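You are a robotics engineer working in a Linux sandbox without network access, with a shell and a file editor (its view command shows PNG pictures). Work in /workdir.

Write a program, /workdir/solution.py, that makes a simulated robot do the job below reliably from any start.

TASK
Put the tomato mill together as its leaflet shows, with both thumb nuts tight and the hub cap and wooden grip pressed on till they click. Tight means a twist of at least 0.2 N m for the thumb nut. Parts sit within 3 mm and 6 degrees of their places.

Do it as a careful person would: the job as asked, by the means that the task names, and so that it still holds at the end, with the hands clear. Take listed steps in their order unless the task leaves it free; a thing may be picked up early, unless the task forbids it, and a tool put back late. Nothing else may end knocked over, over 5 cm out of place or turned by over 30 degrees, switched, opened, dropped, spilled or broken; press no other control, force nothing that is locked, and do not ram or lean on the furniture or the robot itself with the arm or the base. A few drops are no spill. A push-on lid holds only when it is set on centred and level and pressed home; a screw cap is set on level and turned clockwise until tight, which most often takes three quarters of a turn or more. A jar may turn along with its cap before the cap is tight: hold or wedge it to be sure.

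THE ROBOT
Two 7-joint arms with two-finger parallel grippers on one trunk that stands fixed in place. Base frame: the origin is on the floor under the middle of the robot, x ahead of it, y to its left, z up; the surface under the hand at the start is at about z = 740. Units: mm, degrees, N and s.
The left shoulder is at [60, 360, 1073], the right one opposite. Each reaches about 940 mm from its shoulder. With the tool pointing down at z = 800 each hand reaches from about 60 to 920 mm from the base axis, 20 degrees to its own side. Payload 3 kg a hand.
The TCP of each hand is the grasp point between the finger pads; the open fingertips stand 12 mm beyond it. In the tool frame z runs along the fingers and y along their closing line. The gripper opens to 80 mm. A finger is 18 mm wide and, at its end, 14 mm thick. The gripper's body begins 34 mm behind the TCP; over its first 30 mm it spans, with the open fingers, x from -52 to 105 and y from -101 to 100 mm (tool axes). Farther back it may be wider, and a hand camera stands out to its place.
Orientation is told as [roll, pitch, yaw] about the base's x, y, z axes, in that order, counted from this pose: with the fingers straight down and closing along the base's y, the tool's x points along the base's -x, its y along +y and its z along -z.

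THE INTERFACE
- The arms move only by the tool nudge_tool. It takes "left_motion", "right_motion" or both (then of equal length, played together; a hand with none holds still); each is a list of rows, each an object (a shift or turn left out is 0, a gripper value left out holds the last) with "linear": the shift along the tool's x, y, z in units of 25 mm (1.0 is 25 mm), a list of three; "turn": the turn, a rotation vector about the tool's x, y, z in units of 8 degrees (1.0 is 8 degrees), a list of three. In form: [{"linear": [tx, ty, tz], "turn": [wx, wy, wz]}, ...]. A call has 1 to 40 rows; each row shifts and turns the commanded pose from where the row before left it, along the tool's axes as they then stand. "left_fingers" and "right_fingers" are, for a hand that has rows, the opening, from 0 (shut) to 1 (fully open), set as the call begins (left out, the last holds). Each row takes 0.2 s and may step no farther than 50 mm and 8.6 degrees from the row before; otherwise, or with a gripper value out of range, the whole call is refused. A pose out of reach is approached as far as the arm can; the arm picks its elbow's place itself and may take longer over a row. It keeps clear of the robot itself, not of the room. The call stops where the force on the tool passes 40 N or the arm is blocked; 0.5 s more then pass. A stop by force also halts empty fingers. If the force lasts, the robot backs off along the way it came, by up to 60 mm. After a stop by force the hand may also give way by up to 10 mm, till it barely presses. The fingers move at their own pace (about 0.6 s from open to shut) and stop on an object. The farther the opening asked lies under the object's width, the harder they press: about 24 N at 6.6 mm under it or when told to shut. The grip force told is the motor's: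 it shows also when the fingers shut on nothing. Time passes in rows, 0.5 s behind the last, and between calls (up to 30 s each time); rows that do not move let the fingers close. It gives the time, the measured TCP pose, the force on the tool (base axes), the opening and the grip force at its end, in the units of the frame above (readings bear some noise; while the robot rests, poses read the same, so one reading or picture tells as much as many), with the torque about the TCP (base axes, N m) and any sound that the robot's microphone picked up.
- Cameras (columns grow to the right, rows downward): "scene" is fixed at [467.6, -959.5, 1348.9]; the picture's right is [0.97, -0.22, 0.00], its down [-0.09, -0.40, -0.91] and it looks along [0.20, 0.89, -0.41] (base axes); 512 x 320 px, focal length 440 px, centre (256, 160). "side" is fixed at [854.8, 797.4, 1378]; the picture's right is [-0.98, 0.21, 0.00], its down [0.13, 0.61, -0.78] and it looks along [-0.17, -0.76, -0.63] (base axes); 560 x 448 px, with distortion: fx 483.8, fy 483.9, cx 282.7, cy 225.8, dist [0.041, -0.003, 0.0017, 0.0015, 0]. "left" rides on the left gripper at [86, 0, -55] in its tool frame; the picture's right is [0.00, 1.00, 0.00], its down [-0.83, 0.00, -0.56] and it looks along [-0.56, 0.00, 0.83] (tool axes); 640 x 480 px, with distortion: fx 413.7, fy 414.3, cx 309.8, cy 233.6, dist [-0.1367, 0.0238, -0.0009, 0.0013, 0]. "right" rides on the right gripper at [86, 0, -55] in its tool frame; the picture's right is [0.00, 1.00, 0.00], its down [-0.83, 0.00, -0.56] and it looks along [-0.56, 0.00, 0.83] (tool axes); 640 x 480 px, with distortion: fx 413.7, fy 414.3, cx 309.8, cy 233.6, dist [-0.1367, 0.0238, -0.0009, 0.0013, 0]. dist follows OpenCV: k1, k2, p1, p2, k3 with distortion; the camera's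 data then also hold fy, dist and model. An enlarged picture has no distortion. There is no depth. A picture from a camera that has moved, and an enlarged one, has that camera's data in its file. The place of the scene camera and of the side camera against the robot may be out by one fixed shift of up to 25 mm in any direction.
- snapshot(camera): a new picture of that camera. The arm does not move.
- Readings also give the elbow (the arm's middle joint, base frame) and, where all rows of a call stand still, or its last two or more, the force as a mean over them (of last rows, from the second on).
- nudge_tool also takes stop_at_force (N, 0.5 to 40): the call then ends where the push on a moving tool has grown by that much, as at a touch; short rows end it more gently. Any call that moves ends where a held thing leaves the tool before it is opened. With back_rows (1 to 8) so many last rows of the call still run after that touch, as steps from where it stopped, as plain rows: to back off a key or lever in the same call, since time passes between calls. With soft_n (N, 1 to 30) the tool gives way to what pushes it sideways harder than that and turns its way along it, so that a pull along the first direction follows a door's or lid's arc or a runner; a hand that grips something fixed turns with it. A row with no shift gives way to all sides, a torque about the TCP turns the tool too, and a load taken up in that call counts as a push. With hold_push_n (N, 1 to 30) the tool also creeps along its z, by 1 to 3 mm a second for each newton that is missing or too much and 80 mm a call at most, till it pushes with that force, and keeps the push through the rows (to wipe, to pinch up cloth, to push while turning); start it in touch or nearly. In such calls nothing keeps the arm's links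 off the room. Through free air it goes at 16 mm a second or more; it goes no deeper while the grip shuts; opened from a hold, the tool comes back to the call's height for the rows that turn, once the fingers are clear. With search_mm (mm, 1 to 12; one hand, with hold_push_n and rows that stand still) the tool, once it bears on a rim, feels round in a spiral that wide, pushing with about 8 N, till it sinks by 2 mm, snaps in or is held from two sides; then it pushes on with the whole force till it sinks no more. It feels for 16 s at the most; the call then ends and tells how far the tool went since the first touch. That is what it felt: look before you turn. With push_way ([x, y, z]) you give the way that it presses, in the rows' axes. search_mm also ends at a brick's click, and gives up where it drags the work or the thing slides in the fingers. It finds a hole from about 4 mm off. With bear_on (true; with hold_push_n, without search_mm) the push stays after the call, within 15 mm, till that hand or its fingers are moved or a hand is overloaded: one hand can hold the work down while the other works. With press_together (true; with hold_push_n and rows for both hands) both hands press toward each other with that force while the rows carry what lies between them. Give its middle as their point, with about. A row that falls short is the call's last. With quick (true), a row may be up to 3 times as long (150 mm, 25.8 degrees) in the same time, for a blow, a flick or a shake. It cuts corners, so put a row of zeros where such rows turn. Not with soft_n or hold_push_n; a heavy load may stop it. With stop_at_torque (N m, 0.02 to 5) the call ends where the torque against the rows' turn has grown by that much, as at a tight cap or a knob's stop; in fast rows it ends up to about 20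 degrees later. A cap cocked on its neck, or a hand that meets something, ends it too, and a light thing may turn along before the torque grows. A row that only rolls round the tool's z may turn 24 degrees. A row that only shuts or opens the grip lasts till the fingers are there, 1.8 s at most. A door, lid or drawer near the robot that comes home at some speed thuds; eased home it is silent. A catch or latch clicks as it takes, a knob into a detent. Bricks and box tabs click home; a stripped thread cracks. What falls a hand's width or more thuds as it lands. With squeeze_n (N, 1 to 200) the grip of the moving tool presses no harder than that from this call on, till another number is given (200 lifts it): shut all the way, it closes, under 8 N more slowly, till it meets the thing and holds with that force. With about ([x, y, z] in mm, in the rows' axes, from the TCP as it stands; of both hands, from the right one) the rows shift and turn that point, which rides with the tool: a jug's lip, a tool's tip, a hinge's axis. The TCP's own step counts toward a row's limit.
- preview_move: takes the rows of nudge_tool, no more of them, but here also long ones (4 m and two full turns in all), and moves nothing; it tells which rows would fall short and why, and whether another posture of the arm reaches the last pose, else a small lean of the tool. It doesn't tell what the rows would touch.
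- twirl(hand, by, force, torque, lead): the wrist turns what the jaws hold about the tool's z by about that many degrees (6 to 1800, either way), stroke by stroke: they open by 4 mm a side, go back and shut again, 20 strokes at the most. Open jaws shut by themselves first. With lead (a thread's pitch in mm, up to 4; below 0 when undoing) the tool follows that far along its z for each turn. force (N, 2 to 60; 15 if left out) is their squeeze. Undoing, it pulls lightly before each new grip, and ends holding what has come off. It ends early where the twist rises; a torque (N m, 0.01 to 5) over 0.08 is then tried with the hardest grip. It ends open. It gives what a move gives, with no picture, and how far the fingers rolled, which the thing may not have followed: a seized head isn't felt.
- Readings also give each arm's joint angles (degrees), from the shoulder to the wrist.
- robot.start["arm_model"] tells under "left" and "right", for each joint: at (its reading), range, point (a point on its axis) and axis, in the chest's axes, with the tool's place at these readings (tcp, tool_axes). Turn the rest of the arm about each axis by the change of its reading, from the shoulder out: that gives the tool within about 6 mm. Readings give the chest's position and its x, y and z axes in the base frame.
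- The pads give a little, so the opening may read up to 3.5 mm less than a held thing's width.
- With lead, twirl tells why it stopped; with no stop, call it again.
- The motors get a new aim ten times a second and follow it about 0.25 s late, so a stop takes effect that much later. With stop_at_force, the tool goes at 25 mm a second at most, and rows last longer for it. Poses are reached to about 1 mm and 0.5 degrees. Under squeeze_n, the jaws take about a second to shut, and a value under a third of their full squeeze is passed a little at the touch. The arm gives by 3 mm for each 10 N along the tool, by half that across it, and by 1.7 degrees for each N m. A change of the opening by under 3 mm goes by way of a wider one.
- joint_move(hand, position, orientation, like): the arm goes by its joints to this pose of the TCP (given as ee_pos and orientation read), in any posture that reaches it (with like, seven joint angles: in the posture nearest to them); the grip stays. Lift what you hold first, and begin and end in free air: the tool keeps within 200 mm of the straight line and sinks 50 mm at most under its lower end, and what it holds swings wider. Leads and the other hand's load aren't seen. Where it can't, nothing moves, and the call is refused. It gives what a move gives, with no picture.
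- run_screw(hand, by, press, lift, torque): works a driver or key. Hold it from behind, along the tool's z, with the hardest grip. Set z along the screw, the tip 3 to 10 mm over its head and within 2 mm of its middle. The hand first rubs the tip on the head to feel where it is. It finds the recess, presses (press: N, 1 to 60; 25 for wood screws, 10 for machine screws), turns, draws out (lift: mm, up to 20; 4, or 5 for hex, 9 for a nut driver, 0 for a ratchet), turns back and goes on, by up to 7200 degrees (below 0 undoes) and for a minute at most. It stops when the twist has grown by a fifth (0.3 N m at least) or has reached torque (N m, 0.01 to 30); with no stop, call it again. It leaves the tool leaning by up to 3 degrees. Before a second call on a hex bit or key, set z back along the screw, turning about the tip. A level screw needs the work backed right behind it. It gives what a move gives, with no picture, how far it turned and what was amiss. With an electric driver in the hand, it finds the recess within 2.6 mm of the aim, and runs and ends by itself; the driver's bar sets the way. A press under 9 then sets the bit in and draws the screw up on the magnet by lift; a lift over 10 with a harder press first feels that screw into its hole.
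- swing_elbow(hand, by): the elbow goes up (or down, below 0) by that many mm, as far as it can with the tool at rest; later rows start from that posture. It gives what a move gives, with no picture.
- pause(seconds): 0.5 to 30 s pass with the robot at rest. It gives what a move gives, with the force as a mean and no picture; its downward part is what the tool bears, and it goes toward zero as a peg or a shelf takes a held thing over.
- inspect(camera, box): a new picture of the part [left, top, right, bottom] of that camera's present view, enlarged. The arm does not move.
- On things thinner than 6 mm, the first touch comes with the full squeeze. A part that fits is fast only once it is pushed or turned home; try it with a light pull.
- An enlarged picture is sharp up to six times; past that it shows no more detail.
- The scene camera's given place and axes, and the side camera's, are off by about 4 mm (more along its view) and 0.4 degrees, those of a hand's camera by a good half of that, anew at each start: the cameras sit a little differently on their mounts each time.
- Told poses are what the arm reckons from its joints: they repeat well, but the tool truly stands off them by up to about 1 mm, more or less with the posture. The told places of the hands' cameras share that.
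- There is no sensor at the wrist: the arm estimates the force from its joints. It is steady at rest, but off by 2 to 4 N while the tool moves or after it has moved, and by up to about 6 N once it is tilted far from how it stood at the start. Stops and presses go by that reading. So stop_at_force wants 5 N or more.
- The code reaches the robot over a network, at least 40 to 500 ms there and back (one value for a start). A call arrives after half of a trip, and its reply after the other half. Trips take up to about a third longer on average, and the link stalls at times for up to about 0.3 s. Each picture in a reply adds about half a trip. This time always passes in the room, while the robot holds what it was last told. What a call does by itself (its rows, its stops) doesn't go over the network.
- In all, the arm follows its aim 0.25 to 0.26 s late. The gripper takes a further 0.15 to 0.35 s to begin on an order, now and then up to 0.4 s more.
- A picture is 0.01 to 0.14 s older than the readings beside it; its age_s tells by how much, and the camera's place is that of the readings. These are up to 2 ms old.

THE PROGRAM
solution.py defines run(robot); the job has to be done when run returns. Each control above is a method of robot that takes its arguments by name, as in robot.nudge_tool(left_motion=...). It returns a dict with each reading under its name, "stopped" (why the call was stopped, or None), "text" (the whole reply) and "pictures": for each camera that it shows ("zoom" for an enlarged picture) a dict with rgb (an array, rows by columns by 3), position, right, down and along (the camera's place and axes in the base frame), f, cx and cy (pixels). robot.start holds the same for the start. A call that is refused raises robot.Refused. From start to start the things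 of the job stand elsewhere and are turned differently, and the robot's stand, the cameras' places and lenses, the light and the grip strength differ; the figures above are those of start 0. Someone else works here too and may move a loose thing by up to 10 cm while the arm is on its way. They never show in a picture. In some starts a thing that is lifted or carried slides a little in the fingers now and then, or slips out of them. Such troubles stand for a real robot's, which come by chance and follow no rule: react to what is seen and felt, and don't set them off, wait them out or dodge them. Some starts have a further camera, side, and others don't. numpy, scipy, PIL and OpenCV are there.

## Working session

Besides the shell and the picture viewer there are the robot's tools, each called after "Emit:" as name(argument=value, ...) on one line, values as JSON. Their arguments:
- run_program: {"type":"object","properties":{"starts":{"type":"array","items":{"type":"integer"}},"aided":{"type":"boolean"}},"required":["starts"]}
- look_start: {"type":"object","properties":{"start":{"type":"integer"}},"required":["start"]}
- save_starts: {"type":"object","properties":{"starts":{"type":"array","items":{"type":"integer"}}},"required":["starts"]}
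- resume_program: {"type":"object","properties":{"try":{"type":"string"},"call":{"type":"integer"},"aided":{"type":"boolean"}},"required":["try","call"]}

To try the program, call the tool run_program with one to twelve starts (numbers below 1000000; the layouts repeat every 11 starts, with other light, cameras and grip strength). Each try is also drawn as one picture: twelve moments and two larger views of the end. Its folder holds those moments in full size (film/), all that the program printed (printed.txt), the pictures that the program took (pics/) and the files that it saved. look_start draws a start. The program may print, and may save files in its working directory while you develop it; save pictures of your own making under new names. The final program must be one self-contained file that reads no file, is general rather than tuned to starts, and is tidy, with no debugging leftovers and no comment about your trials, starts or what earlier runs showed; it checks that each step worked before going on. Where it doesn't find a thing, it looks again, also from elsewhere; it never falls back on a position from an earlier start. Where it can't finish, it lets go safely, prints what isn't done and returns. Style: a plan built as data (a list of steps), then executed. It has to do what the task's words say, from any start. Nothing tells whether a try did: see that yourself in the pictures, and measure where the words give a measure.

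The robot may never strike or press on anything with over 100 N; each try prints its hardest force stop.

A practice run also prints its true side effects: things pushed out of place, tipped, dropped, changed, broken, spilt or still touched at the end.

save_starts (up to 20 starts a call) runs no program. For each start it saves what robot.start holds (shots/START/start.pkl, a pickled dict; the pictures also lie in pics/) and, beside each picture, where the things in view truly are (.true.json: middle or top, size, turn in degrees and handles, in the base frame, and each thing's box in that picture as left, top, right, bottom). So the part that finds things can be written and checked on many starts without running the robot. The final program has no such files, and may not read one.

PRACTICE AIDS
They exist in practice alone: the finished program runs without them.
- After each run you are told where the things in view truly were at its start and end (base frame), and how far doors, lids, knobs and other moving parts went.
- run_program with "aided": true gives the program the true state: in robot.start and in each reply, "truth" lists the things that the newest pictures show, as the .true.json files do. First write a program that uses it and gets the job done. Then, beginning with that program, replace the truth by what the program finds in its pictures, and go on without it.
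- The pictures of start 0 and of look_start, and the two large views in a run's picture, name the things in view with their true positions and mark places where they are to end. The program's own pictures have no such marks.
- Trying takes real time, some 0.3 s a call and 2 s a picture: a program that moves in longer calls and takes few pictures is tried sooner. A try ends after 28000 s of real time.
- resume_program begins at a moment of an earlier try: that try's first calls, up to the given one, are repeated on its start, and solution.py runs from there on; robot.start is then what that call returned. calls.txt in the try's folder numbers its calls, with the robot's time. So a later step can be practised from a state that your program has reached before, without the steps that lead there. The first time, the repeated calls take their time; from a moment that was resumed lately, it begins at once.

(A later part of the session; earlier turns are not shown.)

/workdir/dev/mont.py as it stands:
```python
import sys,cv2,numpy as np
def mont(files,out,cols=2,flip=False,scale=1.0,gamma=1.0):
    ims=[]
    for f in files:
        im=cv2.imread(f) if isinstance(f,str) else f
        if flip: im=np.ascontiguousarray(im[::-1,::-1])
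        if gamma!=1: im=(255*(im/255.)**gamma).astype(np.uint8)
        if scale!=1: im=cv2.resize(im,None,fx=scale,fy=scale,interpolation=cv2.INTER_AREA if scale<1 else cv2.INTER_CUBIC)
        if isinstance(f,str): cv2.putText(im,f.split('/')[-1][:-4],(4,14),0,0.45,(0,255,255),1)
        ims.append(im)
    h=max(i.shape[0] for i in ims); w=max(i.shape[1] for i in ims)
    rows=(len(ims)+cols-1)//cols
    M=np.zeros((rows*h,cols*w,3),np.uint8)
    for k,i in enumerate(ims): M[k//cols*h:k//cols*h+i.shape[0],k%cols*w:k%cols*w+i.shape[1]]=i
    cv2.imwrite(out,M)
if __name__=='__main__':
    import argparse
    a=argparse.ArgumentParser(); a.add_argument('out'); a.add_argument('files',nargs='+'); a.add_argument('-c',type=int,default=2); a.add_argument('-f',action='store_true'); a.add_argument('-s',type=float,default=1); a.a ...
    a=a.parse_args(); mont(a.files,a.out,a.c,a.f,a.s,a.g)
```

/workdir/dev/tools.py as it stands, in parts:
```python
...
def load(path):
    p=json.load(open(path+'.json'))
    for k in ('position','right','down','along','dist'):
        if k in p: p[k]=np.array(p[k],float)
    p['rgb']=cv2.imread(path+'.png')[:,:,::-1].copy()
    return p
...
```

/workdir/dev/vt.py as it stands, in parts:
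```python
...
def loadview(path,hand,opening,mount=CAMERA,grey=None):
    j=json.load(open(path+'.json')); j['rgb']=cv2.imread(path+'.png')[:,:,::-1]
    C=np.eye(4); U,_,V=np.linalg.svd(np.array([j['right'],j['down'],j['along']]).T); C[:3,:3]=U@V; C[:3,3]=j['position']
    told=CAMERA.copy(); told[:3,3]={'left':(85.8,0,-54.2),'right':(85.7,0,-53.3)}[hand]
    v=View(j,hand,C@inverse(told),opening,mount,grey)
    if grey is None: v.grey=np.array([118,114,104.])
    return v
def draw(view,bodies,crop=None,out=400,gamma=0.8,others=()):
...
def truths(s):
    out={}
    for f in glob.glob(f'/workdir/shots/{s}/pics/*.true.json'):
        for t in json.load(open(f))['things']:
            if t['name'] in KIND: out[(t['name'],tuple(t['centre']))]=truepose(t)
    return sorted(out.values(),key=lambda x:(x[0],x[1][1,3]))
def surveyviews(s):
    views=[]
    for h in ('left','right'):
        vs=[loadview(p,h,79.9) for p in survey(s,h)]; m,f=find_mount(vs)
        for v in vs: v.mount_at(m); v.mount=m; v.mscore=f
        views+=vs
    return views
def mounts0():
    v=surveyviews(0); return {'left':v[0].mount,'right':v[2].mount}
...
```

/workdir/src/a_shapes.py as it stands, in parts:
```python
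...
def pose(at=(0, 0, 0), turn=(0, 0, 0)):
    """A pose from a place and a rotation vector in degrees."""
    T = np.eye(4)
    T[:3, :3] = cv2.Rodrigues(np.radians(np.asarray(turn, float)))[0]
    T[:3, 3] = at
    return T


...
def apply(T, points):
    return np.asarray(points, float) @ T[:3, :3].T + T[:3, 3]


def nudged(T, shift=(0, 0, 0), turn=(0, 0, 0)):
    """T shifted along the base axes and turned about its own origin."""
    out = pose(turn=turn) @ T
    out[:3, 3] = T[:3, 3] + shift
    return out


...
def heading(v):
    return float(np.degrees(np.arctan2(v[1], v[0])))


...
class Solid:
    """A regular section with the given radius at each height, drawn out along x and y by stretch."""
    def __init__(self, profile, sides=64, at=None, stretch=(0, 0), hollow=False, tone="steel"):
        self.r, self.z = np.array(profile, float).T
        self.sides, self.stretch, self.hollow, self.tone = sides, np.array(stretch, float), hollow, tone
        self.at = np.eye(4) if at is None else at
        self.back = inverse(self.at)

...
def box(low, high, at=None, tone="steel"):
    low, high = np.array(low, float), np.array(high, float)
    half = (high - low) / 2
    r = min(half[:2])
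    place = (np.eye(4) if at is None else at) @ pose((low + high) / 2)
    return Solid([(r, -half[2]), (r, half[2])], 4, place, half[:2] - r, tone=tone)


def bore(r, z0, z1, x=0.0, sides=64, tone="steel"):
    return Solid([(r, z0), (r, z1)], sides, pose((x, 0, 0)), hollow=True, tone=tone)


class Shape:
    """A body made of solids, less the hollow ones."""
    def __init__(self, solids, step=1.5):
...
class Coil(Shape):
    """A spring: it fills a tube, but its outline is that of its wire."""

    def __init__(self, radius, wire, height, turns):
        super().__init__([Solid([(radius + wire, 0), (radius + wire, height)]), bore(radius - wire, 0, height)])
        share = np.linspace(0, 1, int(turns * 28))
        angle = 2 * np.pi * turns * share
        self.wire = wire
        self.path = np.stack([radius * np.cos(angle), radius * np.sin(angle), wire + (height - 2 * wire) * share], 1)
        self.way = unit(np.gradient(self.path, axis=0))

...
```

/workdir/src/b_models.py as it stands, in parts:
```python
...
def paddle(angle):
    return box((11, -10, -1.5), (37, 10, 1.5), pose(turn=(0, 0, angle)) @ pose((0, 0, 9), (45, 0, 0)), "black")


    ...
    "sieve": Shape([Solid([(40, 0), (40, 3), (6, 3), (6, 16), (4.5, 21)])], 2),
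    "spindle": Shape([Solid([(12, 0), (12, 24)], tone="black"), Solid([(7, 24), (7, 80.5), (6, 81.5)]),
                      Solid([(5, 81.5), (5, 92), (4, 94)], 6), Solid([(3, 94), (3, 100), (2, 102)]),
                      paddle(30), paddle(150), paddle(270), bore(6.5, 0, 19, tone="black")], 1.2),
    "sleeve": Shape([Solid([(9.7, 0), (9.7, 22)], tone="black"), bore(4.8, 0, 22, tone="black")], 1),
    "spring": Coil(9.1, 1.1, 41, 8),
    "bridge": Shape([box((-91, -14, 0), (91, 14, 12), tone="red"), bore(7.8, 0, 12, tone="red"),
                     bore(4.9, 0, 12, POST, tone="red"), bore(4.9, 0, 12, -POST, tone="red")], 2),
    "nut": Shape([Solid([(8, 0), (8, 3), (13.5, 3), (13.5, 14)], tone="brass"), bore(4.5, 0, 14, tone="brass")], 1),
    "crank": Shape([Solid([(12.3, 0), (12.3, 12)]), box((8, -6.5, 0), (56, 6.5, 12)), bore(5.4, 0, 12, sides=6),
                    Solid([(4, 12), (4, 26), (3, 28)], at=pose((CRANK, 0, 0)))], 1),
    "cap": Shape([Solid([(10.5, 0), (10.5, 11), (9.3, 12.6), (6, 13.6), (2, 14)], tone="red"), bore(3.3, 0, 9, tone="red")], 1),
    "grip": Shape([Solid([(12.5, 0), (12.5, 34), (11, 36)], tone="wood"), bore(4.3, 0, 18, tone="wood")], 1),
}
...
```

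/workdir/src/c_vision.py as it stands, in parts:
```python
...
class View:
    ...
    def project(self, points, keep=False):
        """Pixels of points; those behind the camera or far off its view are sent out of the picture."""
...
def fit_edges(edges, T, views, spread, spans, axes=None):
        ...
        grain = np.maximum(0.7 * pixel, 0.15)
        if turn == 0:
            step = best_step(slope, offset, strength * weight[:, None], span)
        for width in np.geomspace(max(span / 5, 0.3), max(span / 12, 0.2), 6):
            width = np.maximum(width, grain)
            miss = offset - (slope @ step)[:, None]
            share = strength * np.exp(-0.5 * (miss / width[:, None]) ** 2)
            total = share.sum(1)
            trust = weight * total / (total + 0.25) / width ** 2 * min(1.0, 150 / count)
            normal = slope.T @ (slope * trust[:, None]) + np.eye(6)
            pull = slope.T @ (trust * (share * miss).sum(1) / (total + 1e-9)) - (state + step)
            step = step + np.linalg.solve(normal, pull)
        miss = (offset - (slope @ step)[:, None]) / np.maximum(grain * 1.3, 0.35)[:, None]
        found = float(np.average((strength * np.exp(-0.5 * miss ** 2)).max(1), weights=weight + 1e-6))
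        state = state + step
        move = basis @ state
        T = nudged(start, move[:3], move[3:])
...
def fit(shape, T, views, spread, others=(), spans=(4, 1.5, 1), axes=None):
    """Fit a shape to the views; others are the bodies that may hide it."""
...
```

```bash
cd /workdir; cat > dev/v4.py <<'E'
exec(open('/workdir/dev/vt.py').read())
for r in ('004_start0','012_start0','014_start0','016_start0'):
  P=sorted(glob.glob(f'runs/{r}/pics/*.png'))
  for i in range(1,len(P)):
    if not P[i].endswith('zoom.png') or not P[i-1].endswith(('left.png','right.png')): continue
    a=loadview(P[i-1][:-4],'right',79.9); b=loadview(P[i][:-4],'right',79.9)
    if np.linalg.norm(a.eye-b.eye)>0.3: continue
    u,v=np.meshgrid(np.arange(b.size[0]),np.arange(b.size[1])); d=np.dstack([(u-b.centre[0])/b.focal[0],(v-b.centre[1])/b.focal[1],np.ones_like(u)])*300
    W=apply(a.camera,d); q=a.project(W).astype(np.float32)
    im=cv2.remap(a.image.mean(2),q,None,cv2.INTER_CUBIC); k=b.focal[0]/a.focal[0]
    g=cv2.GaussianBlur(b.image.mean(2),(0,0),k*0.5)
    M=np.eye(2,3,dtype=np.float32)
    try:
        cc,M=cv2.findTransformECC(g,im,M,cv2.MOTION_TRANSLATION)
        print(P[i-1][5:],b.size,q.mean((0,1)).round(),round(k,2),np.round(M[:,2]/k,2),round(cc,3))
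    except Exception as e: print('x')
E
python3 dev/v4.py
```

```text
004_start0/pics/018_right.png [640 480] [339. 341.] 3.01 [-0.04 -0.  ] 0.988
004_start0/pics/031_left.png [640 480] [290. 246.] 3.19 [-0.03 -0.14] 0.979
012_start0/pics/150_right.png [640 480] [306. 305.] 1.14 [-0.02 -0.35] 0.75
012_start0/pics/170_right.png [640 480] [306. 308.] 1.15 [ 0.   -0.46] 0.907
012_start0/pics/183_right.png [640 480] [307. 358.] 1.67 [-0.07  0.  ] 0.941
012_start0/pics/188_right.png [640 480] [305. 305.] 1.14 [ 0.   -0.25] 0.913
012_start0/pics/210_left.png [640 480] [302. 310.] 1.17 [ 0.01 -0.35] 0.811
012_start0/pics/216_left.png [640 480] [320. 241.] 0.86 [-0.42 -0.59] 0.715
012_start0/pics/231_left.png [640 480] [307. 239.] 1.37 [-0.01  0.18] 0.995
012_start0/pics/239_left.png [640 480] [302. 275.] 1.63 [-0.43 -0.45] 0.995
012_start0/pics/244_left.png [640 480] [302. 308.] 1.15 [ 0.02 -0.88] 0.75
012_start0/pics/250_left.png [640 480] [306. 238.] 1.04 [-0.31 -0.28] 0.995
012_start0/pics/255_left.png [640 480] [309. 233.] 1.37 [-0.24  0.03] 0.995
014_start0/pics/278_right.png [640 480] [305. 276.] 1.63 [-0.05 -0.04] 0.993
014_start0/pics/283_right.png [640 480] [303. 305.] 1.14 [-0.2  -0.82] 0.671
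014_start0/pics/295_right.png [640 480] [307. 277.] 1.62 [-0.04 -0.01] 0.997
014_start0/pics/300_right.png [640 480] [305. 306.] 1.14 [-0.09 -2.75] 0.681
014_start0/pics/314_left.png [640 480] [301. 274.] 1.63 [-0.03  0.14] 0.997
014_start0/pics/320_left.png [640 480] [306. 308.] 1.15 [-0.19 -1.29] 0.807
014_start0/pics/327_left.png [640 480] [308. 337.] 1.75 [-0.07 -0.09] 0.995
014_start0/pics/329_right.png [640 480] [220. 381.] 5.01 [-0.01  0.06] 0.995
014_start0/pics/351_left.png [640 480] [309. 295.] 1.08 [ 0.12 -1.92] 0.805
014_start0/pics/358_left.png [640 480] [304. 331.] 1.75 [-0.02 -0.03] 0.995
014_start0/pics/360_right.png [640 480] [322. 383.] 5.63 [-0.06  0.06] 0.967
014_start0/pics/383_left.png [640 480] [298. 310.] 1.16 [-0.01 -0.75] 0.637
014_start0/pics/390_left.png [640 480] [304. 300.] 1.48 [0.02 0.01] 0.996
014_start0/pics/408_left.png [640 480] [309. 310.] 1.16 [ 0.17 -2.03] 0.887
014_start0/pics/415_left.png [640 480] [320. 241.] 0.86 [-0.83  0.17] 0.772
014_start0/pics/435_left.png [640 480] [304. 273.] 1.63 [ 0.07 -0.45] 0.995
014_start0/pics/440_left.png [640 480] [299. 309.] 1.16 [ 0.07 -1.35] 0.749
014_start0/pics/447_left.png [640 480] [304. 360.] 1.55 [-0.01 -0.52] 0.688
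016_start0/pics/015_left.png [640 480] [304. 353.] 1.63 [-0.01 -0.74] 0.832
016_start0/pics/072_right.png [640 480] [304. 317.] 1.84 [-0.03 -0.02] 0.996
016_start0/pics/081_right.png [640 480] [305. 246.] 1.81 [-0.28  0.38] 0.997
016_start0/pics/096_right.png [640 480] [310. 348.] 1.68 [-0.    0.02] 0.99
016_start0/pics/125_right.png [640 480] [305. 354.] 1.67 [-0.11 -0.5 ] 0.927
```

```bash
cd /workdir; python3 dev/mont.py v/a.png runs/012_start0/pics/{145,240,245}_zoom.png runs/014_start0/pics/{279,384,296,436,441}_zoom.png runs/016_start0/pics/073_zoom.png -c 3 -s 0.8 -f -g 0.7
```

```text
(no output)
```

View /workdir/v/a.png

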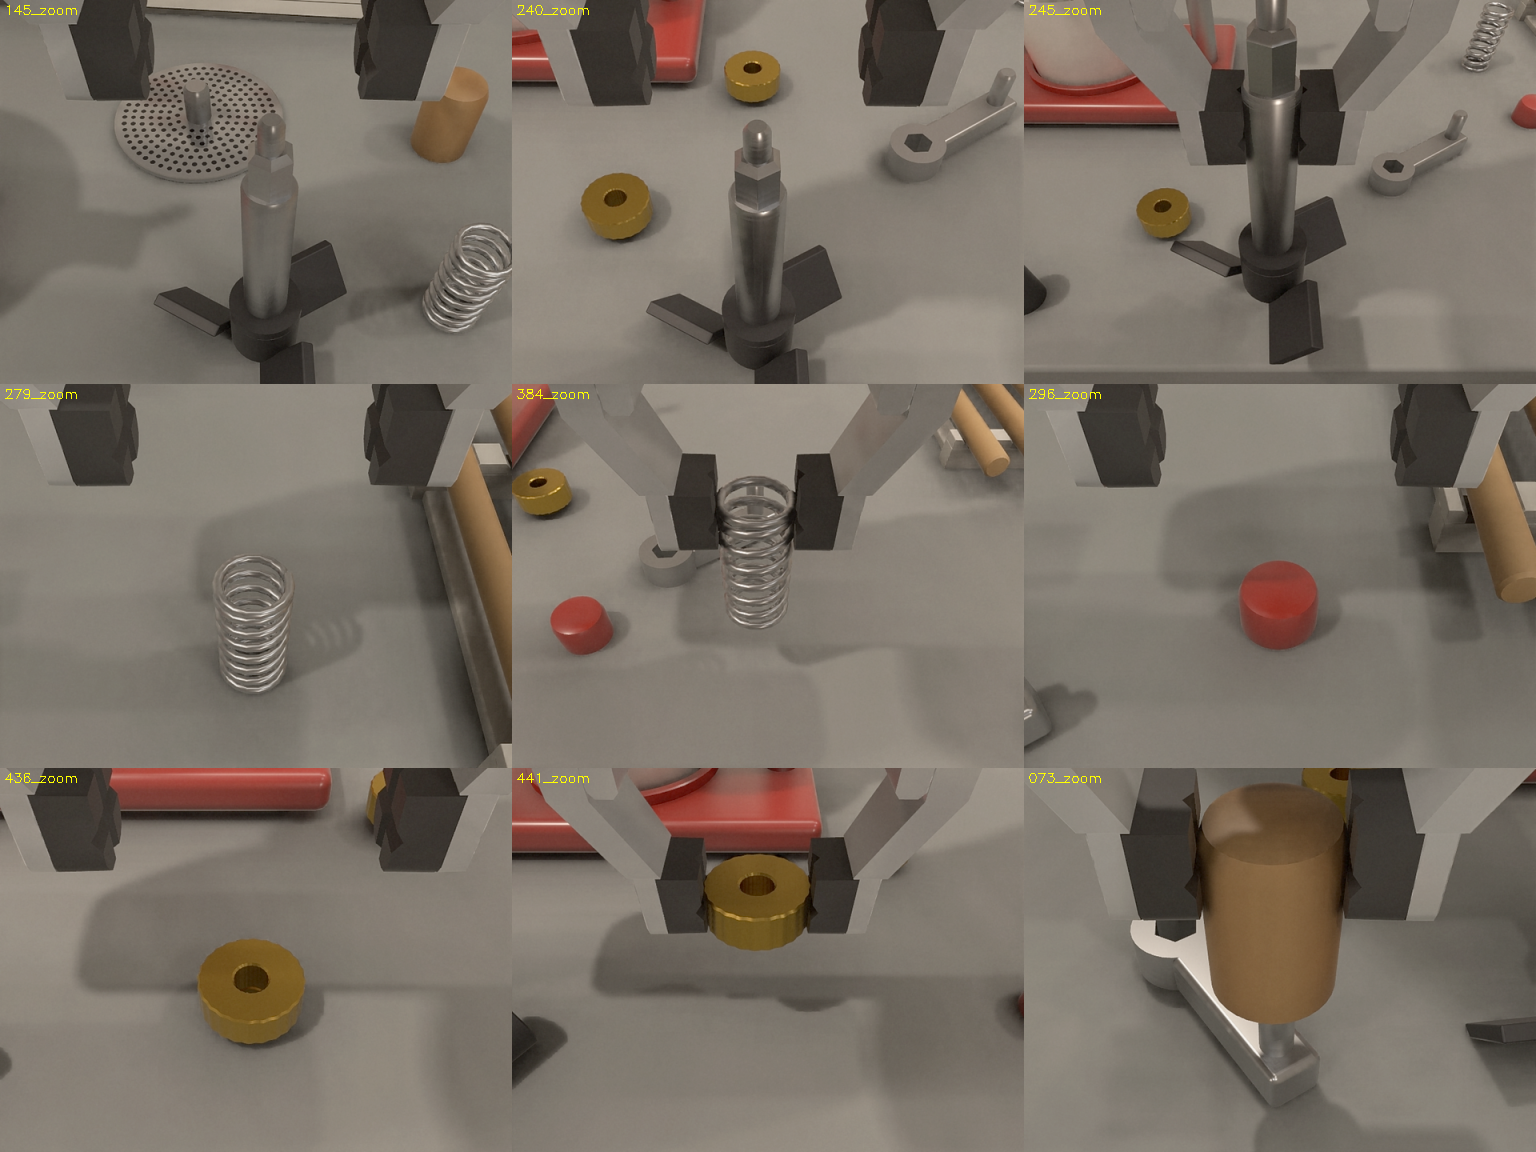

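```bash
cd /workdir; python3 - <<'E'
s=open('src/a_shapes.py').read()
s=s.replace('''        share = np.linspace(0, 1, int(turns * 28))
        angle = 2 * np.pi * turns * share
        self.wire = wire
        self.path = np.stack([radius * np.cos(angle), radius * np.sin(angle), wire + (height - 2 * wire) * share], 1)
''','''        wound = np.linspace(0, turns, int(turns * 28))
        rise = np.interp(wound, (0, 1, turns - 1, turns), (wire, dead, height - dead, height - wire))
        self.wire = wire
        self.path = np.stack([radius * np.cos(2 * np.pi * wound), radius * np.sin(2 * np.pi * wound), rise], 1)
''').replace('def __init__(self, radius, wire, height, turns):','def __init__(self, radius, wire, height, turns, dead):')
open('src/a_shapes.py','w').write(s)
s=open('src/b_models.py').read()
s=s.replace('Coil(9.1, 1.1, 41, 8)','Coil(9.1, 0.9, 41, 9, 2.8)')
open('src/b_models.py','w').write(s)
E
cat > dev/v5.py <<'E'
exec(open('/workdir/dev/vt.py').read())
M=mounts0()
A='runs/012_start0/pics/'; B='runs/014_start0/pics/'; C='runs/016_start0/pics/'
def under(v,z=740,yaw=0): return pose((v.tool[0,3],v.tool[1,3],z),(0,0,yaw))
def held(v,dz,yaw=0): return nudged(pose(v.tool[:3,3],(0,0,yaw)),(0,0,-dz))
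def search(make,p,steps,cases,spread,rounds=3):
    p=list(p); cases=[list(c) for c in cases]
    def score(p,upd=False):
        sh=make(*p); t=[]
        for c in cases:
            r=fit(sh,c[1],c[0],spread,spans=(3,1.2,1) if upd else (1.2,1)); t.append(r.edges)
            if upd: c[1]=r.pose
        return np.mean(t)
    for k in range(rounds):
        score(p,True); best=score(p)
        for i in range(len(p)):
            for d in (1,-1):
                ok=False
                while steps[i]:
                    q=list(p); q[i]+=d*steps[i]/(k+1); s=score(q)
                    if s>best+0.001: p,best,ok=q,s,True
                    else: break
                if ok: break
        print(np.round(p,2),round(best,3),flush=True)
    sh=make(*p); score(p,True)
    for c in cases: print('   ',np.round(c[1][:3,3],1),round(heading(c[1][:3,0])))
    return [draw(v,[(sh,c[1])],out=380) for c in cases for v in c[0]]
E
cat > dev/v6.py <<'E'
exec(open('/workdir/dev/v5.py').read())
def spindle(r0,r1,off,w,t,z,tilt,hub,hh):
    pad=lambda a: box((r0,-w,-t),(r1,w,t),pose(turn=(0,0,a))@pose((0,off,z),(tilt,0,0)),'black')
    return Shape([Solid([(hub, 0), (hub, hh)], tone="black"), Solid([(7, hh), (7, 80.5), (6, 81.5)]),
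                      Solid([(5, 81.5), (5, 92), (4, 94)], 6), Solid([(3, 94), (3, 100), (2, 102)]),
                      pad(30), pad(150), pad(270), bore(6.5, 0, 19, tone="black")], 1.2)
a=loadview(A+'145_zoom','right',45,M['right']); b=loadview(A+'240_zoom','left',45,M['left']); c=loadview(A+'245_zoom','left',13.7,M['left'])
ims=[]
for off in (-6,6):
  for tilt in (40,-40):
    sh=spindle(11,37,off,10,1.5,9,tilt,12,24); r=fit(sh,held(c,74,-83),[c],(2,2,1,.3,.3,6)); print(off,tilt,r.edges); ims.append(draw(c,[(sh,r.pose)]))
mont(ims,'v/a.png',4)
E
python3 dev/v6.py
```

```text
-6 40 0.481998265652325
-6 -40 0.46027405778185254
6 40 0.6162479232893026
6 -40 0.5120451045690928
```

View /workdir/v/a.png

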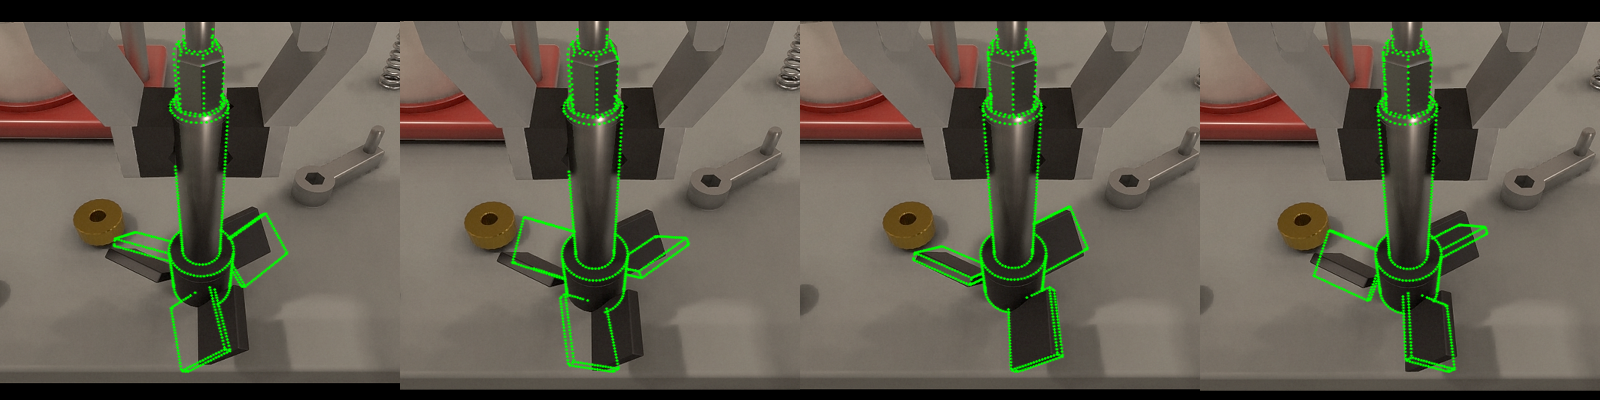

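```bash
cd /workdir; cat > dev/v6.py <<'E'
exec(open('/workdir/dev/v5.py').read())
def spindle(r0,r1,off,w,t,z,tilt,hub,hh,foot,fh,sh,hx):
    pad=lambda a: box((r0,-w,-t),(r1,w,t),pose(turn=(0,0,a))@pose((0,off,z),(tilt,0,0)),'black')
    return Shape([Solid([(foot, 0),(foot,fh),(hub,fh), (hub, hh)], tone="black"), Solid([(7, hh), (7, sh-1), (6, sh)]),
                      Solid([(hx, sh), (hx, 92), (hx-1, 94)], 6), Solid([(3, 94), (3, 100), (2, 102)]),
                      pad(30), pad(150), pad(270)], 1.2)
a=loadview(A+'145_zoom','right',45,M['right']); b=loadview(A+'240_zoom','left',45,M['left']); c=loadview(A+'245_zoom','left',13.7,M['left'])
cases=[([a],under(a,740,-83)),([b],under(b,740,-83)),([c],held(c,74,-83))]
for s in (1,2):
    cases.append((surveyviews(s)[2:],[T for k,T in truths(s) if k=='spindle'][0]))
ims=search(spindle,[11,37,6,10,1.5,9,40,11.5,24,11,14,81.5,5],[1,1,1,1,.4,1,4,.5,1,.5,2,.6,.2],cases,(2,2,.3,.2,.2,4),3)
mont(ims,'v/a.png',4)
E
cat > dev/v7.py <<'E'
exec(open('/workdir/dev/v5.py').read())
L=lambda p,h,w: loadview(p+'_zoom',h,w,M[h])
ims=[]; S=(2,2,.3,.2,.2,0)
a=L(B+'436','left',50); b=L(B+'441','left',26.3)
ims+=search(lambda r,z,c,h: Shape([Solid([(8, 0), (8, z), (r, z), (r, 14-c),(r-c,14)], tone="brass"), bore(h, 0, 14, tone="brass")], 1),[13.2,4,.5,4.5],[.2,.5,.2,.2],[([a],under(a)),([b],held(b,15))],S,2)
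a=L(B+'296','right',45); b=L(B+'301','right',19.9)
ims+=search(lambda r,z,r1,z1: Shape([Solid([(r, 0), (r, z), (r1, z1), (5, 13.6), (1, 14)], tone="red")], 1),[10,11,9,12.6],[.2,.5,.4,.3],[([a],under(a)),([b],held(b,14.5))],S,2)
a=L(B+'315','left',45); b=L(B+'321','left',18.2); c=L(B+'352','left',18.2)
ims+=search(lambda r,h,c: Shape([Solid([(r, 0), (r, 22-c),(r-c,22)], tone="black"), bore(h, 0, 22, tone="black")], 1),[9.2,4.8,.2],[.2,.2,.2],[([a],under(a)),([b],held(b,22))],S,2)
a=L(C+'073','right',23.8)
ims+=search(lambda r,z,r1: Shape([Solid([(r, 0), (r, z), (r1, 35.4),(1,36)], tone="wood")], 1),[12,34,9],[.2,.5,1],[([a],held(a,32))],S,2)
a=L(B+'279','right',45); b=L(B+'384','left',20)
for yaw in (-71,19,109,199):
  for n in (8,9,10):
    print(yaw,n,[round(fit(Coil(9.1,.9,41,n,2.8),T,[v],(2,2,.3,.2,.2,40)).edges,2) for v,T in ((a,under(a,740,yaw)),(b,held(b,40,yaw)))])
mont(ims,'v/b.png',4)
E
python3 dev/v6.py & python3 dev/v7.py > v/o.txt; wait; cat v/o.txt
```

```text
[10.  36.   6.  10.   1.5  9.  48.  12.  26.  11.  14.  81.5  5.2] 0.618
[10.5 35.5  6.  10.   1.7  9.  46.  12.  26.  11.  14.  81.5  5.2] 0.631
[10.5  35.83  6.33 10.    1.83  9.   46.   12.   26.   11.   13.33 81.5
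  5.2 ] 0.648
    [770.2 -80.1 740.2] -82
    [571.9  11.7 739.9] -89
    [572.1  11.2 768.9] -89
    [765.  -65.2 739.6] -76
    [780.8 -61.  740.9] -75
[13.4  4.5  0.5  4.3] 0.839
[13.4  4.5  0.4  4.3] 0.841
    [627.1  68.8 741.2] 0
    [627.2  69.8 770.8] 0
[10.  11.   9.4 12.6] 0.848
[10.1 11.   9.4 12.6] 0.871
    [ 718.4 -162.9  742.7] 0
    [ 718.3 -162.2  771.8] 0
[9.4 4.4 0. ] 0.877
[9.5 4.5 0. ] 0.902
    [580.9 130.1 739.6] 0
    [581.7 129.5 768.7] 0
[12.8 33.5 10. ] 0.779
[12.7  33.75 10.  ] 0.802
    [685.4 -95.7 771.9] 0
-71 8 [0.59, 0.49]
-71 9 [0.5, 0.51]
-71 10 [0.5, 0.52]
19 8 [0.59, 0.5]
19 9 [0.51, 0.5]
19 10 [0.5, 0.49]
109 8 [0.59, 0.54]
109 9 [0.53, 0.49]
109 10 [0.52, 0.48]
199 8 [0.56, 0.53]
199 9 [0.53, 0.51]
199 10 [0.5, 0.52]
```

```bash
cd /workdir; python3 dev/mont.py v/c.png v/a.png v/b.png -c 1
```

```text
(no output)
```

View /workdir/v/c.png

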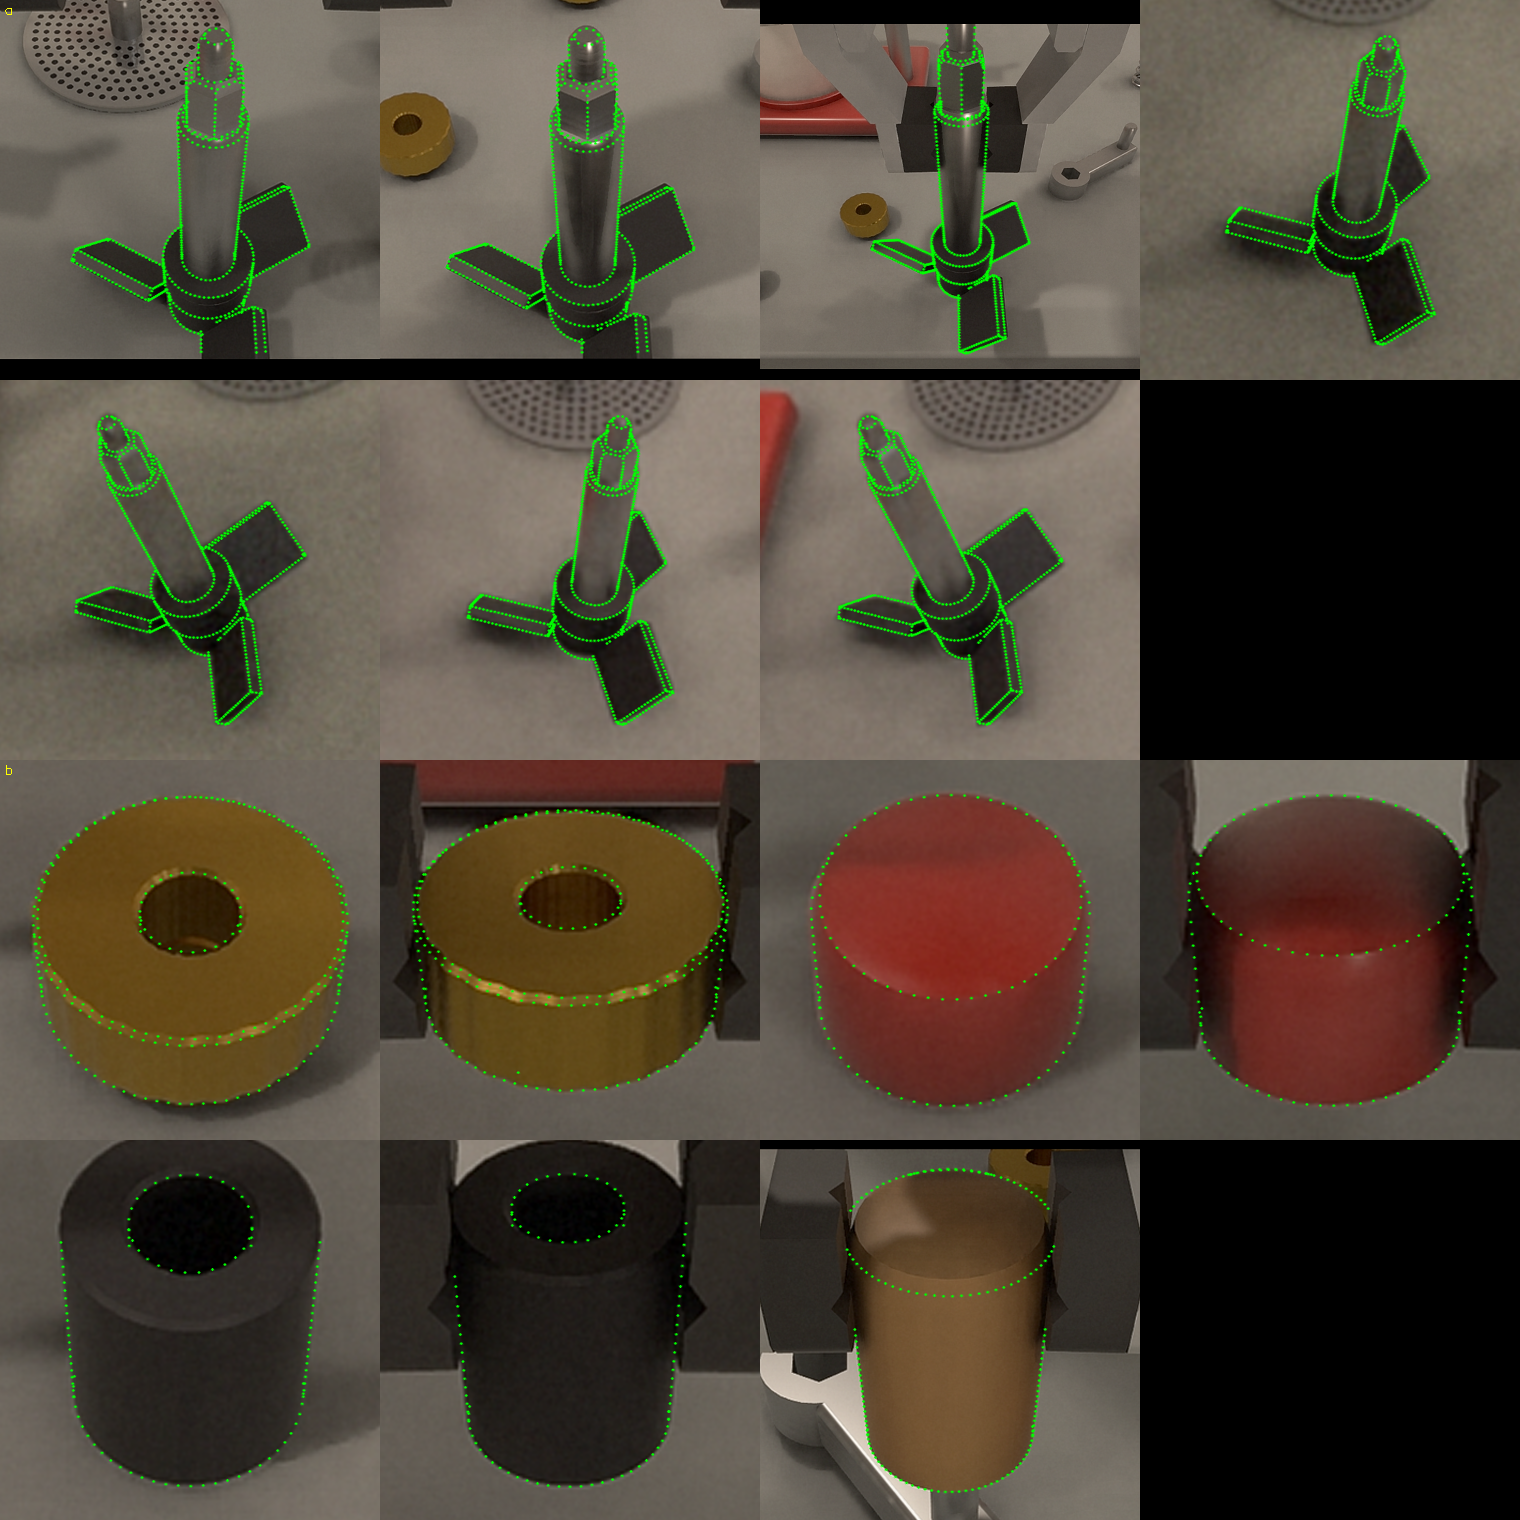

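```bash
cd /workdir; python3 - <<'E'
s=open('src/b_models.py').read()
s=s.replace('box((11, -10, -1.5), (37, 10, 1.5), pose(turn=(0, 0, angle)) @ pose((0, 0, 9), (45, 0, 0)), "black")','box((10.5, -10, -1.7), (36, 10, 1.7), pose(turn=(0, 0, angle)) @ pose((0, 6.3, 9), (46, 0, 0)), "black")')
s=s.replace('Solid([(12, 0), (12, 24)], tone="black"), Solid([(7, 24), (7, 80.5), (6, 81.5)]),','Solid([(11.3, 0), (12, 14), (12, 25)], tone="black"), Solid([(7, 25), (7, 80.5), (6, 81.5)]),')
s=s.replace('Solid([(5, 81.5), (5, 92), (4, 94)], 6)','Solid([(5.1, 81.5), (5.1, 92), (4.1, 94)], 6)')
s=s.replace('Solid([(9.7, 0), (9.7, 22)], tone="black"), bore(4.8, 0, 22, tone="black")','Solid([(9.45, 0), (9.45, 22)], tone="black"), bore(4.5, 0, 22, tone="black")')
s=s.replace('Solid([(8, 0), (8, 3), (13.5, 3), (13.5, 14)], tone="brass"), bore(4.5, 0, 14, tone="brass")','Solid([(8, 0), (8, 4.4), (13.5, 4.4), (13.5, 13.8)], tone="brass"), bore(4.4, 0, 14, tone="brass")')
s=s.replace('[(10.5, 0), (10.5, 11), (9.3, 12.6), (6, 13.6), (2, 14)]','[(10.3, 0), (10.3, 11.2), (9.6, 12.8), (5, 13.7), (1, 14)]')
s=s.replace('[(12.5, 0), (12.5, 34), (11, 36)]','[(12.5, 0), (12.5, 33.5), (11.7, 35.3), (1, 36)]')
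open('src/b_models.py','w').write(s)
s=open('src/c_vision.py').read()
s=s.replace('min(1.0, 150 / count)','min(1.0, 16 * len(rows) / count)')
open('src/c_vision.py','w').write(s)
E
cat > dev/v7.py <<'E'
exec(open('/workdir/dev/v5.py').read())
L=lambda p,h,w: loadview(p+'_zoom',h,w,M[h])
a=L(B+'279','right',45); b=L(B+'384','left',20); c=L(B+'284','right',20)
res=[]
for n in (7,7.5,8,8.5,9):
 for dead in (2.7,3.5,4.3):
  for hand in (1,-1):
   sh=Coil(9.3,.9,41,n,dead)
   if hand<0: sh.path=sh.path*(1,-1,1); sh.way=sh.way*(1,-1,1)
   for yaw in (-71,19,109,199):
    rs=[fit(sh,T,[v],(2,2,.3,.2,.2,40),spans=(2.5,1,1)) for v,T in ((a,under(a,740,yaw)),(c,held(c,40,yaw)))]
    res.append((sum(r.edges for r in rs)/2,n,dead,hand,yaw,sh,rs))
res.sort(key=lambda r:-r[0])
for r in res[:8]: print(np.round(r[:5],2),[round(heading(x.pose[:3,0])) for x in r[6]])
r=res[0]
mont([draw(a,[(r[5],r[6][0].pose)],out=600),draw(c,[(r[5],r[6][1].pose)],out=600)],'v/a.png',2)
E
python3 dev/v7.py
```

```text
[  0.57   7.5    4.3    1.   -71.  ] [-82, -85]
[  0.57   8.     2.7    1.   199.  ] [-165, -157]
[  0.56   7.5    3.5    1.   -71.  ] [-68, -90]
[  0.55   7.     4.3    1.   109.  ] [107, 110]
[  0.54   7.5    3.5    1.   199.  ] [-167, -177]
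[ 0.54  7.5   4.3   1.   19.  ] [32, -7]
[ 0.54  7.5   2.7   1.   19.  ] [34, 21]
[  0.54   7.     3.5    1.   199.  ] [-162, -177]
```

View /workdir/v/a.png

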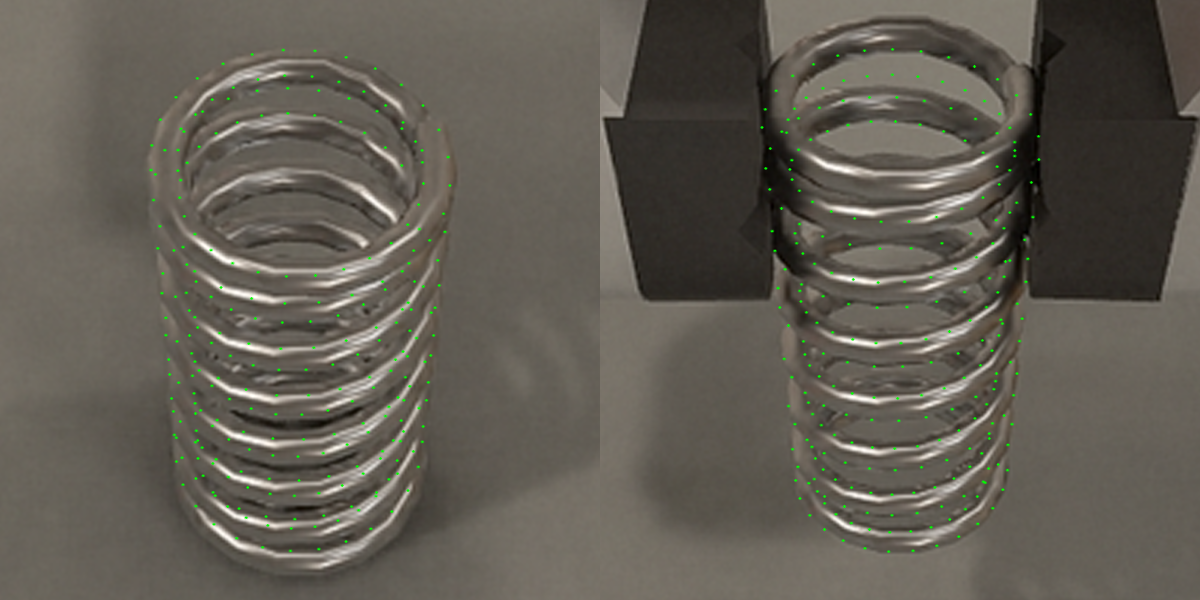

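```bash
cd /workdir; grep -l -i "preview" runs/*/solution.py; grep -h -i -A12 "fall short\|falls short" runs/00[2-7]*/printed.txt | cut -c1-330 | head -40; python3 - <<'E'
import pickle
s=pickle.load(open('shots/0/start.pkl','rb'))
print(s.keys()); 
import pprint; pprint.pprint(s['arm_model']['left'],width=200,compact=True)
E
```

```text
runs/005_start0/solution.py
left hand would fall short: row 4 (row 4: the arm is stretched; short by 21.0 mm and 5.0 degrees; no clear posture reaches the last pose from here; it does with the tool turned by [0.0, -30.0, 0.0] degrees about the base axes)
dict_keys(['stopped', 'text', 'left hand would fall short', 'truth', 'pictures'])
every row is in reach
dict_keys(['stopped', 'text', 'every row is in reach', 'truth', 'pictures'])
every row is in reach
every row is in reach
left -> [818 197 950] [0, -10, -10] | at [819.1, 195.9, 951.0] [0.2, -9.9, -9.9] None F [-1.8, -0.3, 0.5] w 40.0 t 20.6 []
left -> [818 197 905] [0, -10, -10] | at [817.4, 198.3, 904.5] [0.2, -9.9, -9.9] None F [-1.6, 0.6, 0.2] w 40.0 t 22.8 []
[-1.5, 0.7, 0.0]
time_s: 25.6
left_ee_pos: [817.1, 197.6, 904.7]
left_orientation: [0.1, -9.9, -10.4]
left_force: [-2.1, -1.5, -0.7]
left_mean force: [-1.88, -0.03, -0.46]
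dict_keys(['stopped', 'text', 'time_s', 'left_ee_pos', 'left_orientation', 'left_force', 'left_torque', 'left_width', 'left_gripper_force', 'left_joint angles', 'left_elbow', 'right_ee_pos', 'right_orientation', 'right_force', 'right_torque', 'right_width', 'right_gripper_force', 'right_joint angles', 'right_elbow', 'chest position', 'chest axes', 'pictures', 'arm_model'])
{'at': [12.74, -0.36, 5.17, 122.46, 0.06, 57.93, 17.9],
 'axis': [[0.0, 0.0, -1.0], [0.2206, 0.9754, 0.0], [0.0062, -0.0014, -1.0], [0.3075, 0.9515, 0.0006], [-0.8062, 0.2602, 0.5314], [0.307, 0.9517, -0.0003], [0.0006, 0.0001, 1.0]],
 'point': [[60.0, 360.0, 0.0], [60.0, 360.0, 0.0], [58.1, 360.4, 316.0], [136.6, 335.1, 316.5], [487.8, 221.6, 182.3], [487.8, 221.6, 182.3], [571.5, 194.6, 75.3]],
 'range': [[-164.0, 164.0], [-99.0, 99.0], [-164.0, 164.0], [6.0, 174.0], [-164.0, 164.0], [-33.0, 179.0], [-209.0, 119.0]],
 'slides': [False, False, False, False, False, False, False],
 'tcp': [571.4, 194.6, -24.7],
 'tool_axes': [[-1.0, -0.0004, 0.0006], [-0.0004, 1.0, -0.0001], [-0.0006, -0.0001, -1.0]]}
```

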